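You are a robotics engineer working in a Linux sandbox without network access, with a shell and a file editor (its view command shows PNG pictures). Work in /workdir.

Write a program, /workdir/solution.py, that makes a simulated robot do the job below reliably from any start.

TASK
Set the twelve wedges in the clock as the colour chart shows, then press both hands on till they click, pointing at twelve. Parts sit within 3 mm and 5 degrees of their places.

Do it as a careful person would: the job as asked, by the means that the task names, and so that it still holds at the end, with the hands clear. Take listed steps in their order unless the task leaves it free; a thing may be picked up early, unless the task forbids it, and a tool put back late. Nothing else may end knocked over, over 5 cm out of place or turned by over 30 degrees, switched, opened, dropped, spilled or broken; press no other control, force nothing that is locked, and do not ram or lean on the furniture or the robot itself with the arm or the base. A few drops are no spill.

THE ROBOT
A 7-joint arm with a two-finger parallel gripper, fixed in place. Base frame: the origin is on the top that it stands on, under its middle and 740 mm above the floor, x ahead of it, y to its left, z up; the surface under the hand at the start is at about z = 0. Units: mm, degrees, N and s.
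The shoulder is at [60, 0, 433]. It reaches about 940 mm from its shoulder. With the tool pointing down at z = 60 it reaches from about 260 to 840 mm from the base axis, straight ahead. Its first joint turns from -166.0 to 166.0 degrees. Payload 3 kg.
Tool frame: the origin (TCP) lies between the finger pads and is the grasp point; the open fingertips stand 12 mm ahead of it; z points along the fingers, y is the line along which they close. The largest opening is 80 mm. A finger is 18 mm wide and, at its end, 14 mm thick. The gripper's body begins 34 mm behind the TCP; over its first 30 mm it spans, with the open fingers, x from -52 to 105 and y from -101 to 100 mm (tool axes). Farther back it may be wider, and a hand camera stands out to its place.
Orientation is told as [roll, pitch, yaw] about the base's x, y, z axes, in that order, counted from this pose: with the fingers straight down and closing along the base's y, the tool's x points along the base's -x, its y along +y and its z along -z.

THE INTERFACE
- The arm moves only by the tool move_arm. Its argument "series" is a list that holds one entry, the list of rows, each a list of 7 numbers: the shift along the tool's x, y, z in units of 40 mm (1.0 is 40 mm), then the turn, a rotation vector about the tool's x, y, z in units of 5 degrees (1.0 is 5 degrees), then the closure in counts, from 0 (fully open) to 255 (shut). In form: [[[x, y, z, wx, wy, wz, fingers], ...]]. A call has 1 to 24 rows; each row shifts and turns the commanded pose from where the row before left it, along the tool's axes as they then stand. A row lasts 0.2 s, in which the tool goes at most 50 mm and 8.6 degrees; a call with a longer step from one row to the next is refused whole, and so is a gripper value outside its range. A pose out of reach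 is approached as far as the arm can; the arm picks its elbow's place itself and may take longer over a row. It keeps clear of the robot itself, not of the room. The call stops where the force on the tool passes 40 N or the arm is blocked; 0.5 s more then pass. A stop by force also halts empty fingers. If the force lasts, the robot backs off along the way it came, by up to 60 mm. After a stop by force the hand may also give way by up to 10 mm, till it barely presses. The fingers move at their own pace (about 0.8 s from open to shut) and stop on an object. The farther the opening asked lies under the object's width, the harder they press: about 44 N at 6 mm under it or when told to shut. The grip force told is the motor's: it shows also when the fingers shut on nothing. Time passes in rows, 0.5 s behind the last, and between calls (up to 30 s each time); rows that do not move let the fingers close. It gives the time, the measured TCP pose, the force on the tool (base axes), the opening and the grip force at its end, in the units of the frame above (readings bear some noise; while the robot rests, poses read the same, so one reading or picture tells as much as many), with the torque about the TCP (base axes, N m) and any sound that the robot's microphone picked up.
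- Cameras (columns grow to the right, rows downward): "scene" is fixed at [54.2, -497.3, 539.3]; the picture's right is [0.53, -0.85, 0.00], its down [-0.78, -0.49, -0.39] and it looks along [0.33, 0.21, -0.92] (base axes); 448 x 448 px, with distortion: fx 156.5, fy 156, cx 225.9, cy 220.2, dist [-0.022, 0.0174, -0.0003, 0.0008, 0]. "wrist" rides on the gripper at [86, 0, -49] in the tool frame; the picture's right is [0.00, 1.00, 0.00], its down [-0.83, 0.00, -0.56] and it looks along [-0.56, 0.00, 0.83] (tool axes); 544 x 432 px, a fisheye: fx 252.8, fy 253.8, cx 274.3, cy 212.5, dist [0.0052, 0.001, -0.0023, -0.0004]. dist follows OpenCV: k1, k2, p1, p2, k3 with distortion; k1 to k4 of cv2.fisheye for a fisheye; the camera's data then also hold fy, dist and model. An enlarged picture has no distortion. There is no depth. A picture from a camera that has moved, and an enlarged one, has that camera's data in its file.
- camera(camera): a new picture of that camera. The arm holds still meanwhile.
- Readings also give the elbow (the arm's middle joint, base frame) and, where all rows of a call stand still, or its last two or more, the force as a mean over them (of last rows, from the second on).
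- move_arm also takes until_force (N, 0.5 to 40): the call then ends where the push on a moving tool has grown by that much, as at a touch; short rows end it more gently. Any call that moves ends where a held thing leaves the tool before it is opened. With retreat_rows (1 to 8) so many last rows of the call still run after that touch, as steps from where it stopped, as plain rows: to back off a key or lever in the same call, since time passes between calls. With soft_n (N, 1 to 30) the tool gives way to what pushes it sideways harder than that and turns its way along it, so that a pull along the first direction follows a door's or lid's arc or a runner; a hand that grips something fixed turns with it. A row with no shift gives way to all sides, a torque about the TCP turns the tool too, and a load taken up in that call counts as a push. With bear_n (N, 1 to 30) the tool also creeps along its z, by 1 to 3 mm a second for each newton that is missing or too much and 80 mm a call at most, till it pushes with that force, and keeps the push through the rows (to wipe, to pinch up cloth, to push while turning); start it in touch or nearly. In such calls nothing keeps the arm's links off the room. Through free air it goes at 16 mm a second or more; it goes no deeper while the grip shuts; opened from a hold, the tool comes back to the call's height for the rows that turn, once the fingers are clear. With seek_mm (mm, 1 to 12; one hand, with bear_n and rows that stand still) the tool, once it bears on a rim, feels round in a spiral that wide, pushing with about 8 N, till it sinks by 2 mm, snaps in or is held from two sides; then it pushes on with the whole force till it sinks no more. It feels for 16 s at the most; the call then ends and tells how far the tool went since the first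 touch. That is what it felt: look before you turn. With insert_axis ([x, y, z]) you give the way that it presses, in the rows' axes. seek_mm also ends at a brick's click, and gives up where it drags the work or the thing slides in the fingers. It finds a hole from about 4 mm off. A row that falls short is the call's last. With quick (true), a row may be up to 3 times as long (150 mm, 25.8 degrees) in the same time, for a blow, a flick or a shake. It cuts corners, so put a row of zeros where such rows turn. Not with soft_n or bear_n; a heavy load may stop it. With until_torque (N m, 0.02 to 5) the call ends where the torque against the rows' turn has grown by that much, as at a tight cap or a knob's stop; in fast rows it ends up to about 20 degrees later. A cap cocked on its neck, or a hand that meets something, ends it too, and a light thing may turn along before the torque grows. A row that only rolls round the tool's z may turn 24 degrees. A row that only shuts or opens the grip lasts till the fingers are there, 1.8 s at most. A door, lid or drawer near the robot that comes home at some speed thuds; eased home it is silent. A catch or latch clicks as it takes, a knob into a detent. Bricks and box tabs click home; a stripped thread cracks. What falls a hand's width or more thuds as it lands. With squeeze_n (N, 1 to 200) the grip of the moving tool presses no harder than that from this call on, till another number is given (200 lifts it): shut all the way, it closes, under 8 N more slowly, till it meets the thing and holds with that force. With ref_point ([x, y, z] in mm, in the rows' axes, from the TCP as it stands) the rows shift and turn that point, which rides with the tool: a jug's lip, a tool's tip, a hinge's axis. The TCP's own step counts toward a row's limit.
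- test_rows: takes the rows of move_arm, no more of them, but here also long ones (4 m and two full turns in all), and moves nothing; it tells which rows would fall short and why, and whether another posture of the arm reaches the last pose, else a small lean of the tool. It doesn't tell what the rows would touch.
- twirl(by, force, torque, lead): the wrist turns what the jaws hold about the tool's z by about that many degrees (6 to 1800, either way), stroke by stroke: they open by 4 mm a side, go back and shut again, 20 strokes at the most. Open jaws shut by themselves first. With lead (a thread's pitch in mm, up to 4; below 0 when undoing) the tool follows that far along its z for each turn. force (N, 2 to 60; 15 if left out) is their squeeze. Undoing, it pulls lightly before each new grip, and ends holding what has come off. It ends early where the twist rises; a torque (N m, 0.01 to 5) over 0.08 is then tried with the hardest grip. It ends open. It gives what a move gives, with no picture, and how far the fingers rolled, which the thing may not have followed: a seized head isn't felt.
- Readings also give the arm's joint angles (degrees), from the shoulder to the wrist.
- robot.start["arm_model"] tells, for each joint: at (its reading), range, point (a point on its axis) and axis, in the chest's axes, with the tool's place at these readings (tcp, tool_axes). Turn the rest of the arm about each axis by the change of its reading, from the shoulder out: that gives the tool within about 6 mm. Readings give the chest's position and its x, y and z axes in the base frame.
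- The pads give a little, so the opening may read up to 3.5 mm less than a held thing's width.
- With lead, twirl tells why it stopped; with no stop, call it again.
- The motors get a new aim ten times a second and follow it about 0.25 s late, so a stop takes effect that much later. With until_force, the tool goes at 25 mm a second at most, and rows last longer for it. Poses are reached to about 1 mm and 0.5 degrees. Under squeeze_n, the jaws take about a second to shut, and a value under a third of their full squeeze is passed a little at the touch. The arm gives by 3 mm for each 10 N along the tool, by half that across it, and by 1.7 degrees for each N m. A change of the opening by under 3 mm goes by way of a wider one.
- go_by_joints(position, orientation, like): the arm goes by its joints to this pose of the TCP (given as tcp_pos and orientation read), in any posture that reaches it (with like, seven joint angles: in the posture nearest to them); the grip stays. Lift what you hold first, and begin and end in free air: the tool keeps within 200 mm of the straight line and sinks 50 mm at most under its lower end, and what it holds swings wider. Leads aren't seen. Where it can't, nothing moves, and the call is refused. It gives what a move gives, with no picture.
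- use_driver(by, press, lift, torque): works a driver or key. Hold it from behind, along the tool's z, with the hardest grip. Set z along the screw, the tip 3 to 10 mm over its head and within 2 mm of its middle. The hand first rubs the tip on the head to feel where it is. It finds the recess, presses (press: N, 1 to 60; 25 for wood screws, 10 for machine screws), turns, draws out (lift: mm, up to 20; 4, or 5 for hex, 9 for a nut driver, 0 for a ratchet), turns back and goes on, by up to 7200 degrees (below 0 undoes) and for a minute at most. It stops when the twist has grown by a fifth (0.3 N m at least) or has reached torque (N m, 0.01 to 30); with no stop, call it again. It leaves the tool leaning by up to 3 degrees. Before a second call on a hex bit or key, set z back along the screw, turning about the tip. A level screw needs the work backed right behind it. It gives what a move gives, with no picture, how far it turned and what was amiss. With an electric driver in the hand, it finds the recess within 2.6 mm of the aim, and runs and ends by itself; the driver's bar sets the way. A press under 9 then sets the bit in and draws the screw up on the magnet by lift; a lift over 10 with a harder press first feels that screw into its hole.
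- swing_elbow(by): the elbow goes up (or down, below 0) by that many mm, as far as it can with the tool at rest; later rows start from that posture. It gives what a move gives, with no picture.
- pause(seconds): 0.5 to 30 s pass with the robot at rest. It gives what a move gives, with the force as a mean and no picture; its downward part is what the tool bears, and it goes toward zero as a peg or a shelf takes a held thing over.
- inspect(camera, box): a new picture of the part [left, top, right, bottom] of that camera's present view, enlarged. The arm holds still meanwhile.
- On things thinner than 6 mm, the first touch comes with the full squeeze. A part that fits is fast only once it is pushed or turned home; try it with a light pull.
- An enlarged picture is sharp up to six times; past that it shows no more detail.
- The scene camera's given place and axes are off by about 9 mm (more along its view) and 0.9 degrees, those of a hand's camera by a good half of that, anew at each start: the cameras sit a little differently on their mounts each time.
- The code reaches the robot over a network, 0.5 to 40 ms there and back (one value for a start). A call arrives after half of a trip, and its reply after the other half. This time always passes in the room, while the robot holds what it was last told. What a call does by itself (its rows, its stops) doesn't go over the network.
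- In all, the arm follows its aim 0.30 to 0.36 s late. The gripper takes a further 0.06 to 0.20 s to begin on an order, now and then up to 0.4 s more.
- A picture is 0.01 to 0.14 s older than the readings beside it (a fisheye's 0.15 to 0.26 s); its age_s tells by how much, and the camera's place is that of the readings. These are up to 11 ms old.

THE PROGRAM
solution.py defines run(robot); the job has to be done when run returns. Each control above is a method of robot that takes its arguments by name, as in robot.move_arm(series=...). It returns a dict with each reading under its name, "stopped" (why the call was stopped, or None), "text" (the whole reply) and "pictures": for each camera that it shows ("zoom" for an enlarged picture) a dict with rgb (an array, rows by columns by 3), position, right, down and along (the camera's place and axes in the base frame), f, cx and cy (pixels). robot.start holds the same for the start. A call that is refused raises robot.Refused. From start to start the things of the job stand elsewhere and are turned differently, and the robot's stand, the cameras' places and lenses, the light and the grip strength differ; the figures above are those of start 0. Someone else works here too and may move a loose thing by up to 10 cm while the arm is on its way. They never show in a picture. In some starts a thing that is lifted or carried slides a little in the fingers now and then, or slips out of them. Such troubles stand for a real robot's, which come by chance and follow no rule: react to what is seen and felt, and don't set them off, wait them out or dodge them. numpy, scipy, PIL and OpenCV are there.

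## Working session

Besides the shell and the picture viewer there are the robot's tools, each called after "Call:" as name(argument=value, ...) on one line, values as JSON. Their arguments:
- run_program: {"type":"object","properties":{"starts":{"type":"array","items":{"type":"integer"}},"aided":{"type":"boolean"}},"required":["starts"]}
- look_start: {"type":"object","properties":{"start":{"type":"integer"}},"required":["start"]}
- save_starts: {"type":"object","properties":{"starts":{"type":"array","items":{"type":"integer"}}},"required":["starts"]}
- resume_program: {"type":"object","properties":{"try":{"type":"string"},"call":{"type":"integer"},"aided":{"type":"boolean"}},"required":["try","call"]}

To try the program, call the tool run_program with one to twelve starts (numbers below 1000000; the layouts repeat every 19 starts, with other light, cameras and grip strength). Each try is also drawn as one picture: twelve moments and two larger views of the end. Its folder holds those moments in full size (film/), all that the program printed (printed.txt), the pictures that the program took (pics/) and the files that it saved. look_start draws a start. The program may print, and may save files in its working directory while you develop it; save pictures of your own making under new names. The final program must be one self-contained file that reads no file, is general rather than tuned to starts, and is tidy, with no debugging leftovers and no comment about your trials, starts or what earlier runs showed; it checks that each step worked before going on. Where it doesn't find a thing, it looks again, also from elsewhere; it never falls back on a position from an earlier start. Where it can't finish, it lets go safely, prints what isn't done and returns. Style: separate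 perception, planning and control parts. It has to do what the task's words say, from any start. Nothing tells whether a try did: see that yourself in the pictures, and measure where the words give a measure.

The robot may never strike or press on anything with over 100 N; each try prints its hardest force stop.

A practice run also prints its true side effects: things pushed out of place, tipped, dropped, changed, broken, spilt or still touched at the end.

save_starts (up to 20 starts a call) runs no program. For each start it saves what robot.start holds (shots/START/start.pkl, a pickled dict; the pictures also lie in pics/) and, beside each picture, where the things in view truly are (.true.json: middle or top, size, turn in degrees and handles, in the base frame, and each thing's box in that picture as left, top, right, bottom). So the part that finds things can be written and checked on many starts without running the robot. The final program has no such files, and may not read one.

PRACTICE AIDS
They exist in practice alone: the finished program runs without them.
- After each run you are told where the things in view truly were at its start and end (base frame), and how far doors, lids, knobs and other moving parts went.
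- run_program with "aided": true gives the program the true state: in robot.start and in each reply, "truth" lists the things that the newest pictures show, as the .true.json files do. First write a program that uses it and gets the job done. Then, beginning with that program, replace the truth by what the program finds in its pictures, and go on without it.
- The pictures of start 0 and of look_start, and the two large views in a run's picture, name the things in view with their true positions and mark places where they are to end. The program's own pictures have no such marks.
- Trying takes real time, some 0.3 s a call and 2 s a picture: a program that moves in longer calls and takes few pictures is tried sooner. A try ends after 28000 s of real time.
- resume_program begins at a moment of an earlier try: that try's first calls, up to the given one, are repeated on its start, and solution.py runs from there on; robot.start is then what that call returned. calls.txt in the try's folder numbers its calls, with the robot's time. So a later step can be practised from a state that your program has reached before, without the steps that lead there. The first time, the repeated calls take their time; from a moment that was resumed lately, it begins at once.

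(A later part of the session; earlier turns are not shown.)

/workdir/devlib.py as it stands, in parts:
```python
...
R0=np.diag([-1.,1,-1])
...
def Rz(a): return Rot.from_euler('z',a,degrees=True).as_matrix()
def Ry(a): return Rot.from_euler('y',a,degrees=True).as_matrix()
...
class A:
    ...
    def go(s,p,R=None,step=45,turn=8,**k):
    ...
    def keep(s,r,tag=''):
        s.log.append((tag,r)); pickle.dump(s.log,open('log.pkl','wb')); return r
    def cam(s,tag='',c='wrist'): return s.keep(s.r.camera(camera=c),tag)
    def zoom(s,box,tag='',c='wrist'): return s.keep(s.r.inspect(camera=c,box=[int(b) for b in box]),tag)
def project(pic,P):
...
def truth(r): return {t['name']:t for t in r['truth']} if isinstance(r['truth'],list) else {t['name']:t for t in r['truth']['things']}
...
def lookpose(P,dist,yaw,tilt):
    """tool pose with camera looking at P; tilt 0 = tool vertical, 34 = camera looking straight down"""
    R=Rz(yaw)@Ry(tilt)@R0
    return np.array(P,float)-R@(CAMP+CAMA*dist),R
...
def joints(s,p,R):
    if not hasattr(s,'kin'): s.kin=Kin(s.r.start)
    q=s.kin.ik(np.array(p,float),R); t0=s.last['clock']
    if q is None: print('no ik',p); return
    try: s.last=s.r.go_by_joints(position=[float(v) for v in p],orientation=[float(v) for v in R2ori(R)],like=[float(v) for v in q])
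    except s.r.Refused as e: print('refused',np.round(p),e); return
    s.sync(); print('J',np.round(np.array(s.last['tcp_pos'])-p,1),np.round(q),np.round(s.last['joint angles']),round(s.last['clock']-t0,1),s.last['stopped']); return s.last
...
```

```bash
cd /workdir
cat > solution.py <<'E'
import sys,os,time,re; sys.path.insert(0,'/workdir')
from devlib import *
def run(robot):
    a=A(robot)
    a.joints([100,430,250],R0)
    out={}
    for yaw in [-30,0,30,45,60,90,120,150,180,210,225,240,270]:
        R=Rz(yaw)@R0
        if a.joints([100,430,250],R) is None: continue
        line=[]
        for z in [-110,-70,-30,10,35,60,85,105]:
            rows=a.rows([90,380,z],R,1000,1000)+[[*map(float,R.T@[0,-7,0]/40),0,0,0,0]]*23
            t=robot.test_rows(series=[rows])['text']
            m=re.search(r'\(row (\d+): (.*?); short by ([\d.]+) mm and ([\d.]+)',t)
            if m: line.append('%d:%3.0f%s'%(z,380-7*(int(m[1])-1)+float(m[3])-215,'' if 'body' in m[2] else m[2][:8]))
            else: line.append('%d:ok'%z)
        print('Y',yaw,line)
    for P,dist,yaw,tilt in [([120,200,80],400,90,55),([120,200,80],400,30,55)]:
        p,R=lookpose(P,dist,yaw,tilt); a.joints(p,R); robot.pause(seconds=.6); a.zoom([124,62,424,362],'plate')
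E
```

```text
(no output)
```

Call:
run_program(starts=[6], aided=true)

```text
start 6: the program ran to its end; ended at 29 s after 124 calls; force stops 0; side effects: none; picture: runs/011_start6/film.png
truly, at the start (base frame, mm): clock dial middle [238.0, 299.0, 25.0], turned -91.0 degrees; yellow wedge middle [290.0, 27.0, 19.0], turned 125.0 degrees; orange wedge middle [239.0, 467.0, 19.0], turned -94.0 degrees; red wedge middle [377.0, -118.0, 16.0], turned -154.0 degrees; pink wedge middle [378.0, 569.0, 19.0], turned 101.0 degrees; purple wedge middle [205.0, 727.0, 11.0], turned -50.0 degrees; blue wedge middle [362.0, 94.0, 19.0], turned 104.0 degrees; teal wedge middle [380.0, 497.0, 19.0], turned 79.0 degrees; green wedge middle [215.0, 80.0, 19.0], turned -54.0 degrees; brown wedge middle [279.0, 553.0, 19.0], turned -111.0 degrees; black wedge middle [376.0, 5.0, 19.0], turned -4.0 degrees; grey wedge middle [334.0, 666.0, 19.0], turned 142.0 degrees; white wedge middle [208.0, -166.0, 11.0], turned 57.0 degrees; hour hand middle [449.0, 559.0, 12.0], turned 73.0 degrees; minute hand middle [484.0, -14.0, 7.0], turned 23.0 degrees; wedge board middle [315.0, 565.0, 4.0], turned -90.0 degrees
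truly, at the end (base frame, mm): clock dial middle [238.0, 299.0, 25.0], turned -91.0 degrees; yellow wedge middle [290.0, 27.0, 19.0], turned 125.0 degrees; orange wedge middle [239.0, 467.0, 19.0], turned -94.0 degrees; red wedge middle [377.0, -118.0, 16.0], turned -154.0 degrees; pink wedge middle [378.0, 569.0, 19.0], turned 101.0 degrees; purple wedge middle [205.0, 727.0, 11.0], turned -50.0 degrees; blue wedge middle [362.0, 94.0, 19.0], turned 104.0 degrees; teal wedge middle [380.0, 497.0, 19.0], turned 79.0 degrees; green wedge middle [215.0, 80.0, 19.0], turned -54.0 degrees; brown wedge middle [279.0, 553.0, 19.0], turned -111.0 degrees; black wedge middle [376.0, 5.0, 19.0], turned -4.0 degrees; grey wedge middle [334.0, 666.0, 19.0], turned 142.0 degrees; white wedge middle [208.0, -166.0, 11.0], turned 57.0 degrees; hour hand middle [449.0, 559.0, 12.0], turned 73.0 degrees; minute hand middle [484.0, -14.0, 7.0], turned 23.0 degrees; wedge board middle [315.0, 5.0, 4.0], turned -90.0 degrees
0.  30.  85.] 1.6 None
Y 0 ['-110: 46', '-70: 72', '-30: 95', '10:102', '35:102', '60:101', '85: 64', '105: 57']
J [-0.2  0.2 -0.3] [ 85.  -0.   0. 150.   0.  30.  55.] [ 81.  -0.   4. 150.   0.  30.  54.] 1.5 None
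Y 30 ['-110: 47', '-70: 73', '-30: 94', '10: 98', '35: 98', '60: 94', '85: 61', '105: 55']
J [0.  0.1 0.1] [ 85.  -0.   0. 150.   0.  30.  40.] [ 81.  -0.   4. 150.   0.  30.  40.] 1.2 None
Y 45 ['-110: 45', '-70: 67', '-30: 83', '10: 87', '35: 85', '60: 79', '85: 51', '105: 46']
J [ 0.   0.1 -0.1] [ 85.  -0.   0. 150.   0.  30.  25.] [ 80.  -0.   4. 150.   0.  30.  25.] 1.2 None
Y 60 ['-110: 47', '-70: 60', '-30: 70', '10:102', '35:101', '60: 56', '85: 41', '105: 38']
J [-0.6  0.2 -0.4] [ 85.  -0.   0. 150.   0.  30.  -5.] [ 79.  -0.   5. 150.   0.  30.  -5.] 1.5 None
Y 90 ['-110: 46', '-70: 47', '-30: 47', '10:111', '35:109', '60: 21', '85: 17', '105: 11']
J [-0.2  0.2  0.1] [ 85.  -0.   0. 150.   0.  30. -35.] [ 78.  -0.   6. 150.   0.  30. -35.] 1.6 None
Y 120 ['-110: 47', '-70: 47', '-30: 62', '10:102', '35:101', '60: 65', '85: 43', '105: 38']
J [ 0.4 -0.3 -0.2] [ 85.  -0.   0. 150.   0.  30. -65.] [ 78.  -0.   7. 150.  -0.  30. -65.] 1.5 None
Y 150 ['-110: 47', '-70: 49', '-30: 92', '10: 95', '35: 96', '60: 93', '85: 61', '105: 54']
J [-0.3  0.2 -0.3] [ 85.  -0.   0. 150.   0.  30. -95.] [ 77.  -0.   8. 150.  -0.  30. -95.] 1.6 None
Y 180 ['-110: 45', '-70: 48', '-30:105', '10:105', '35:103', '60:101', '85: 64', '105: 56']
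J [ 0.1 -0.2  0.5] [  85.   -0.    0.  150.    0.   30. -125.] [  76.   -0.    8.  150.   -0.   30. -125.] 1.5 None
Y 210 ['-110: 47', '-70: 49', '-30: 92', '10: 94', '35: 95', '60: 93', '85: 61', '105: 54']
J [ 0.  -0.3  0.3] [  85.   -0.    0.  150.    0.   30. -140.] [  76.   -0.    9.  150.   -0.   30. -140.] 1.2 None
Y 225 ['-110: 45', '-70: 46', '-30: 76', '10: 82', '35: 82', '60: 79', '85: 51', '105: 46']
J [ 0.1 -0.3  0.2] [  85.   -0.    0.  150.    0.   30. -155.] [  76.   -0.    9.  150.   -0.   30. -155.] 1.2 None
Y 240 ['-110: 47', '-70: 47', '-30: 54', '10: 56', '35: 56', '60: 55', '85: 41', '105: 37']
J [ 0.3 -0.4  0. ] [  85.   -0.    0.  150.    0.   30. -185.] [  75.   -0.   10.  151.   -0.   30. -185.] 1.6 None
Y 270 ['-110: 46', '-70: 47', '-30: 47', '10: 55', '35: 55', '60: 21', '85: 17', '105: 24']
J [-0.1  0.7 -0.5] [ 84.   9.   0. 122.  -5. 104.  -5.] [ 81.   9.   3. 122.  -6. 104.  -5.] 5.1 None
J [-0.2 -0.  -0.4] [ 46.   4.  -0. 129.  14. 101.  12.] [ 48.   4.  -2. 129.  14. 101.  12.] 2.9 None
```

```bash
cd /workdir; grep -v ^J runs/011*/printed.txt | tr -d "'" | cut -c1-200; python3 - <<'E'
import pickle,cv2,numpy as np
from devlib import *
ims=[]
for s in range(20):
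    d=pickle.load(open(f'shots/{s}/start.pkl','rb')); p=d['pictures']['scene']
    im=np.ascontiguousarray(p['rgb'][...,::-1])
    C=np.array([[145,-129,100],[145,215,100],[-250,215,100],[-250,-129,100],[145,-129,100]],float)
    for a,b in zip(C,C[1:]):
        for u in project(p,a+np.linspace(0,1,12)[:,None]*(b-a)): cv2.circle(im,tuple(np.round(u).astype(int)),1,(0,255,255),-1)
    ims.append(im)
cv2.imwrite('v/a.jpg',cv2.resize(np.vstack([np.hstack(ims[i:i+5]) for i in range(0,20,5)]),None,fx=.8,fy=.8,interpolation=cv2.INTER_AREA))
E
```

```text
Y -30 [-110: 47, -70: 73, -30: 94, 10: 98, 35: 98, 60: 94, 85: 61, 105: 55]
Y 0 [-110: 46, -70: 72, -30: 95, 10:102, 35:102, 60:101, 85: 64, 105: 57]
Y 30 [-110: 47, -70: 73, -30: 94, 10: 98, 35: 98, 60: 94, 85: 61, 105: 55]
Y 45 [-110: 45, -70: 67, -30: 83, 10: 87, 35: 85, 60: 79, 85: 51, 105: 46]
Y 60 [-110: 47, -70: 60, -30: 70, 10:102, 35:101, 60: 56, 85: 41, 105: 38]
Y 90 [-110: 46, -70: 47, -30: 47, 10:111, 35:109, 60: 21, 85: 17, 105: 11]
Y 120 [-110: 47, -70: 47, -30: 62, 10:102, 35:101, 60: 65, 85: 43, 105: 38]
Y 150 [-110: 47, -70: 49, -30: 92, 10: 95, 35: 96, 60: 93, 85: 61, 105: 54]
Y 180 [-110: 45, -70: 48, -30:105, 10:105, 35:103, 60:101, 85: 64, 105: 56]
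Y 210 [-110: 47, -70: 49, -30: 92, 10: 94, 35: 95, 60: 93, 85: 61, 105: 54]
Y 225 [-110: 45, -70: 46, -30: 76, 10: 82, 35: 82, 60: 79, 85: 51, 105: 46]
Y 240 [-110: 47, -70: 47, -30: 54, 10: 56, 35: 56, 60: 55, 85: 41, 105: 37]
Y 270 [-110: 46, -70: 47, -30: 47, 10: 55, 35: 55, 60: 21, 85: 17, 105: 24]
```

View /workdir/v/a.jpg

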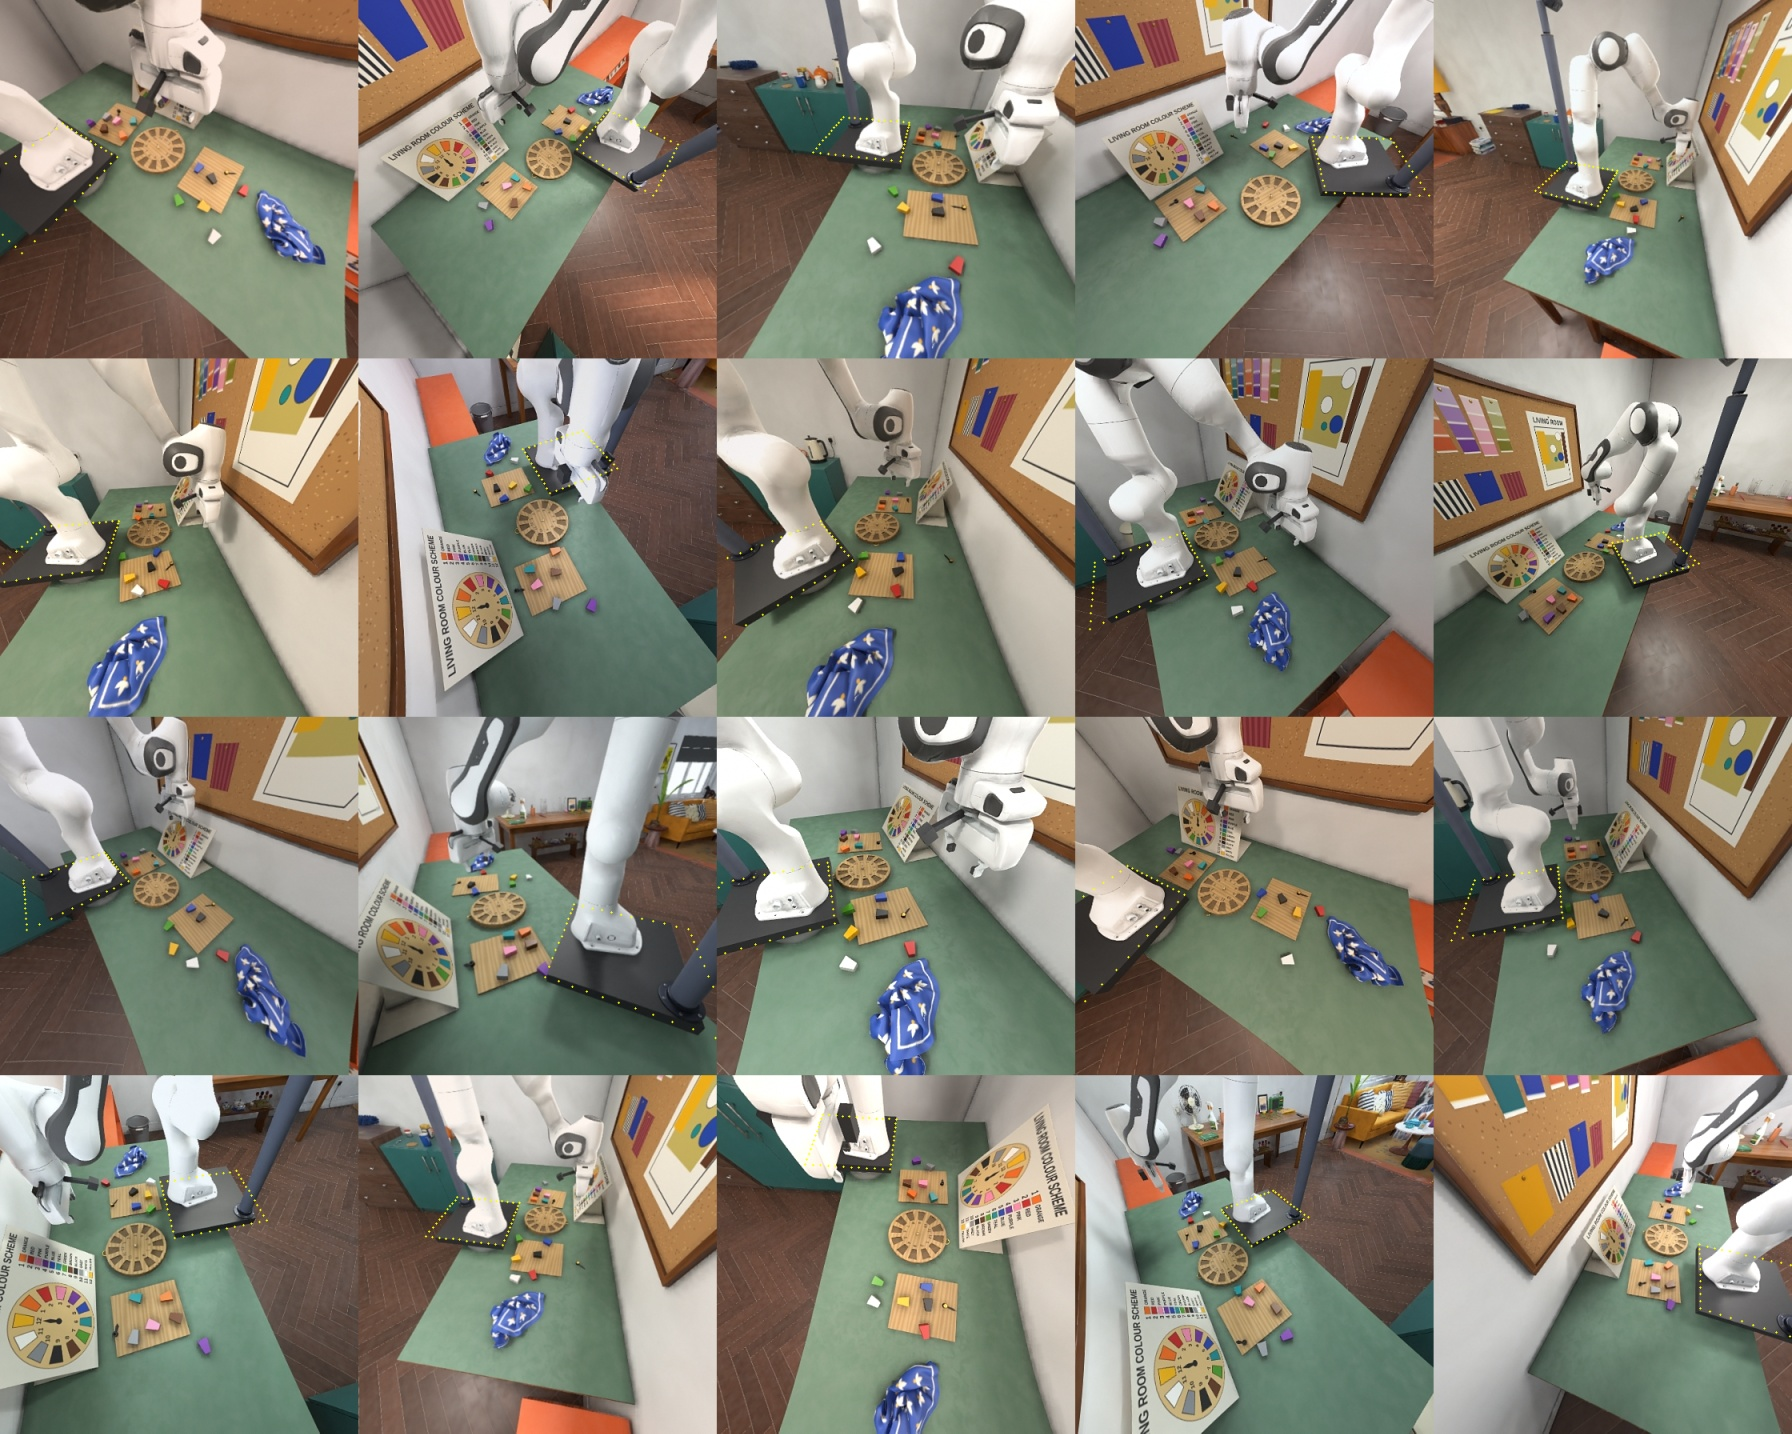

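```bash
cd /workdir
cat > solution.py <<'E'
import sys,os,time; sys.path.insert(0,'/workdir')
from devlib import *
def run(robot):
    t0=time.time(); a=A(robot); T=truth(robot.start); a.keep(robot.start,'start')
    def az(p): return np.degrees(np.arctan2(p[1],p[0]-60))
    def polar(r,z,d): return np.array([60+r*np.cos(np.radians(d)),r*np.sin(np.radians(d)),z])
    def settle(): a.keep(robot.pause(seconds=.6),'pose')
    a.go(a.p+[0,0,60]); d0=az(a.p); a.joints(polar(350,480,d0),Rz(d0)@Ry(5)@R0)
    A_=[az(t['centre']) for n,t in T.items() if 'wedge' in n or 'hand' in n]
    ds=np.linspace(min(A_)+15,max(A_)-15,4)
    if abs(ds[0]-d0)>abs(ds[-1]-d0): ds=ds[::-1]
    for d in ds:
        if abs(d-az(a.p))>60: m=(d+az(a.p))/2; a.joints(polar(350,480,m),Rz(m)@Ry(5)@R0)
        a.joints(polar(350,480,d),Rz(d)@Ry(5)@R0); settle(); T.update(truth(a.cam('survey')))
    def shot(tag,P,dist,yaw,tilt,h):
        p,R=lookpose(P,dist,yaw,tilt)
        if abs(az(p)-az(a.p))>60: m=(az(p)+az(a.p))/2; a.joints(polar(350,400,m),Rz(m)@Ry(5)@R0)
        if a.joints(p,R) is None: return
        settle(); a.zoom([274-h,212-h,274+h,212+h],tag)
    c=np.array(T['clock dial']['centre'])
    for dist,yaw,tilt in [(330,-70,25),(400,0,30),(330,70,25)]: shot('dial',c,dist,az(c)+yaw,tilt,115)
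    if 'colour chart' in T:
        c=np.array(T['colour chart']['centre']); shot('chart',c,480,T['colour chart']['yaw']+90,0,130)
    todo={n:np.array(t['centre']) for n,t in T.items() if ('wedge' in n or 'hand' in n) and 'board' not in n}
    while todo:
        n=min(todo,key=lambda n:todo[n][1]); near=[m for m in todo if np.linalg.norm(todo[m]-todo[n])<190]
        P=(np.min([todo[m] for m in near],0)+np.max([todo[m] for m in near],0))/2
        r=np.hypot(P[0]-60,P[1]); tilt=np.interp(r,[150,330,500,750],[55,38,15,0])
        for yaw in (-35,35): shot('parts',P,380,az(P)+yaw,tilt,105)
        for m in near: del todo[m]
    pickle.dump(T,open('truth.pkl','wb')); print('\n'*1500,'real',time.time()-t0)
E
```

```text
(no output)
```

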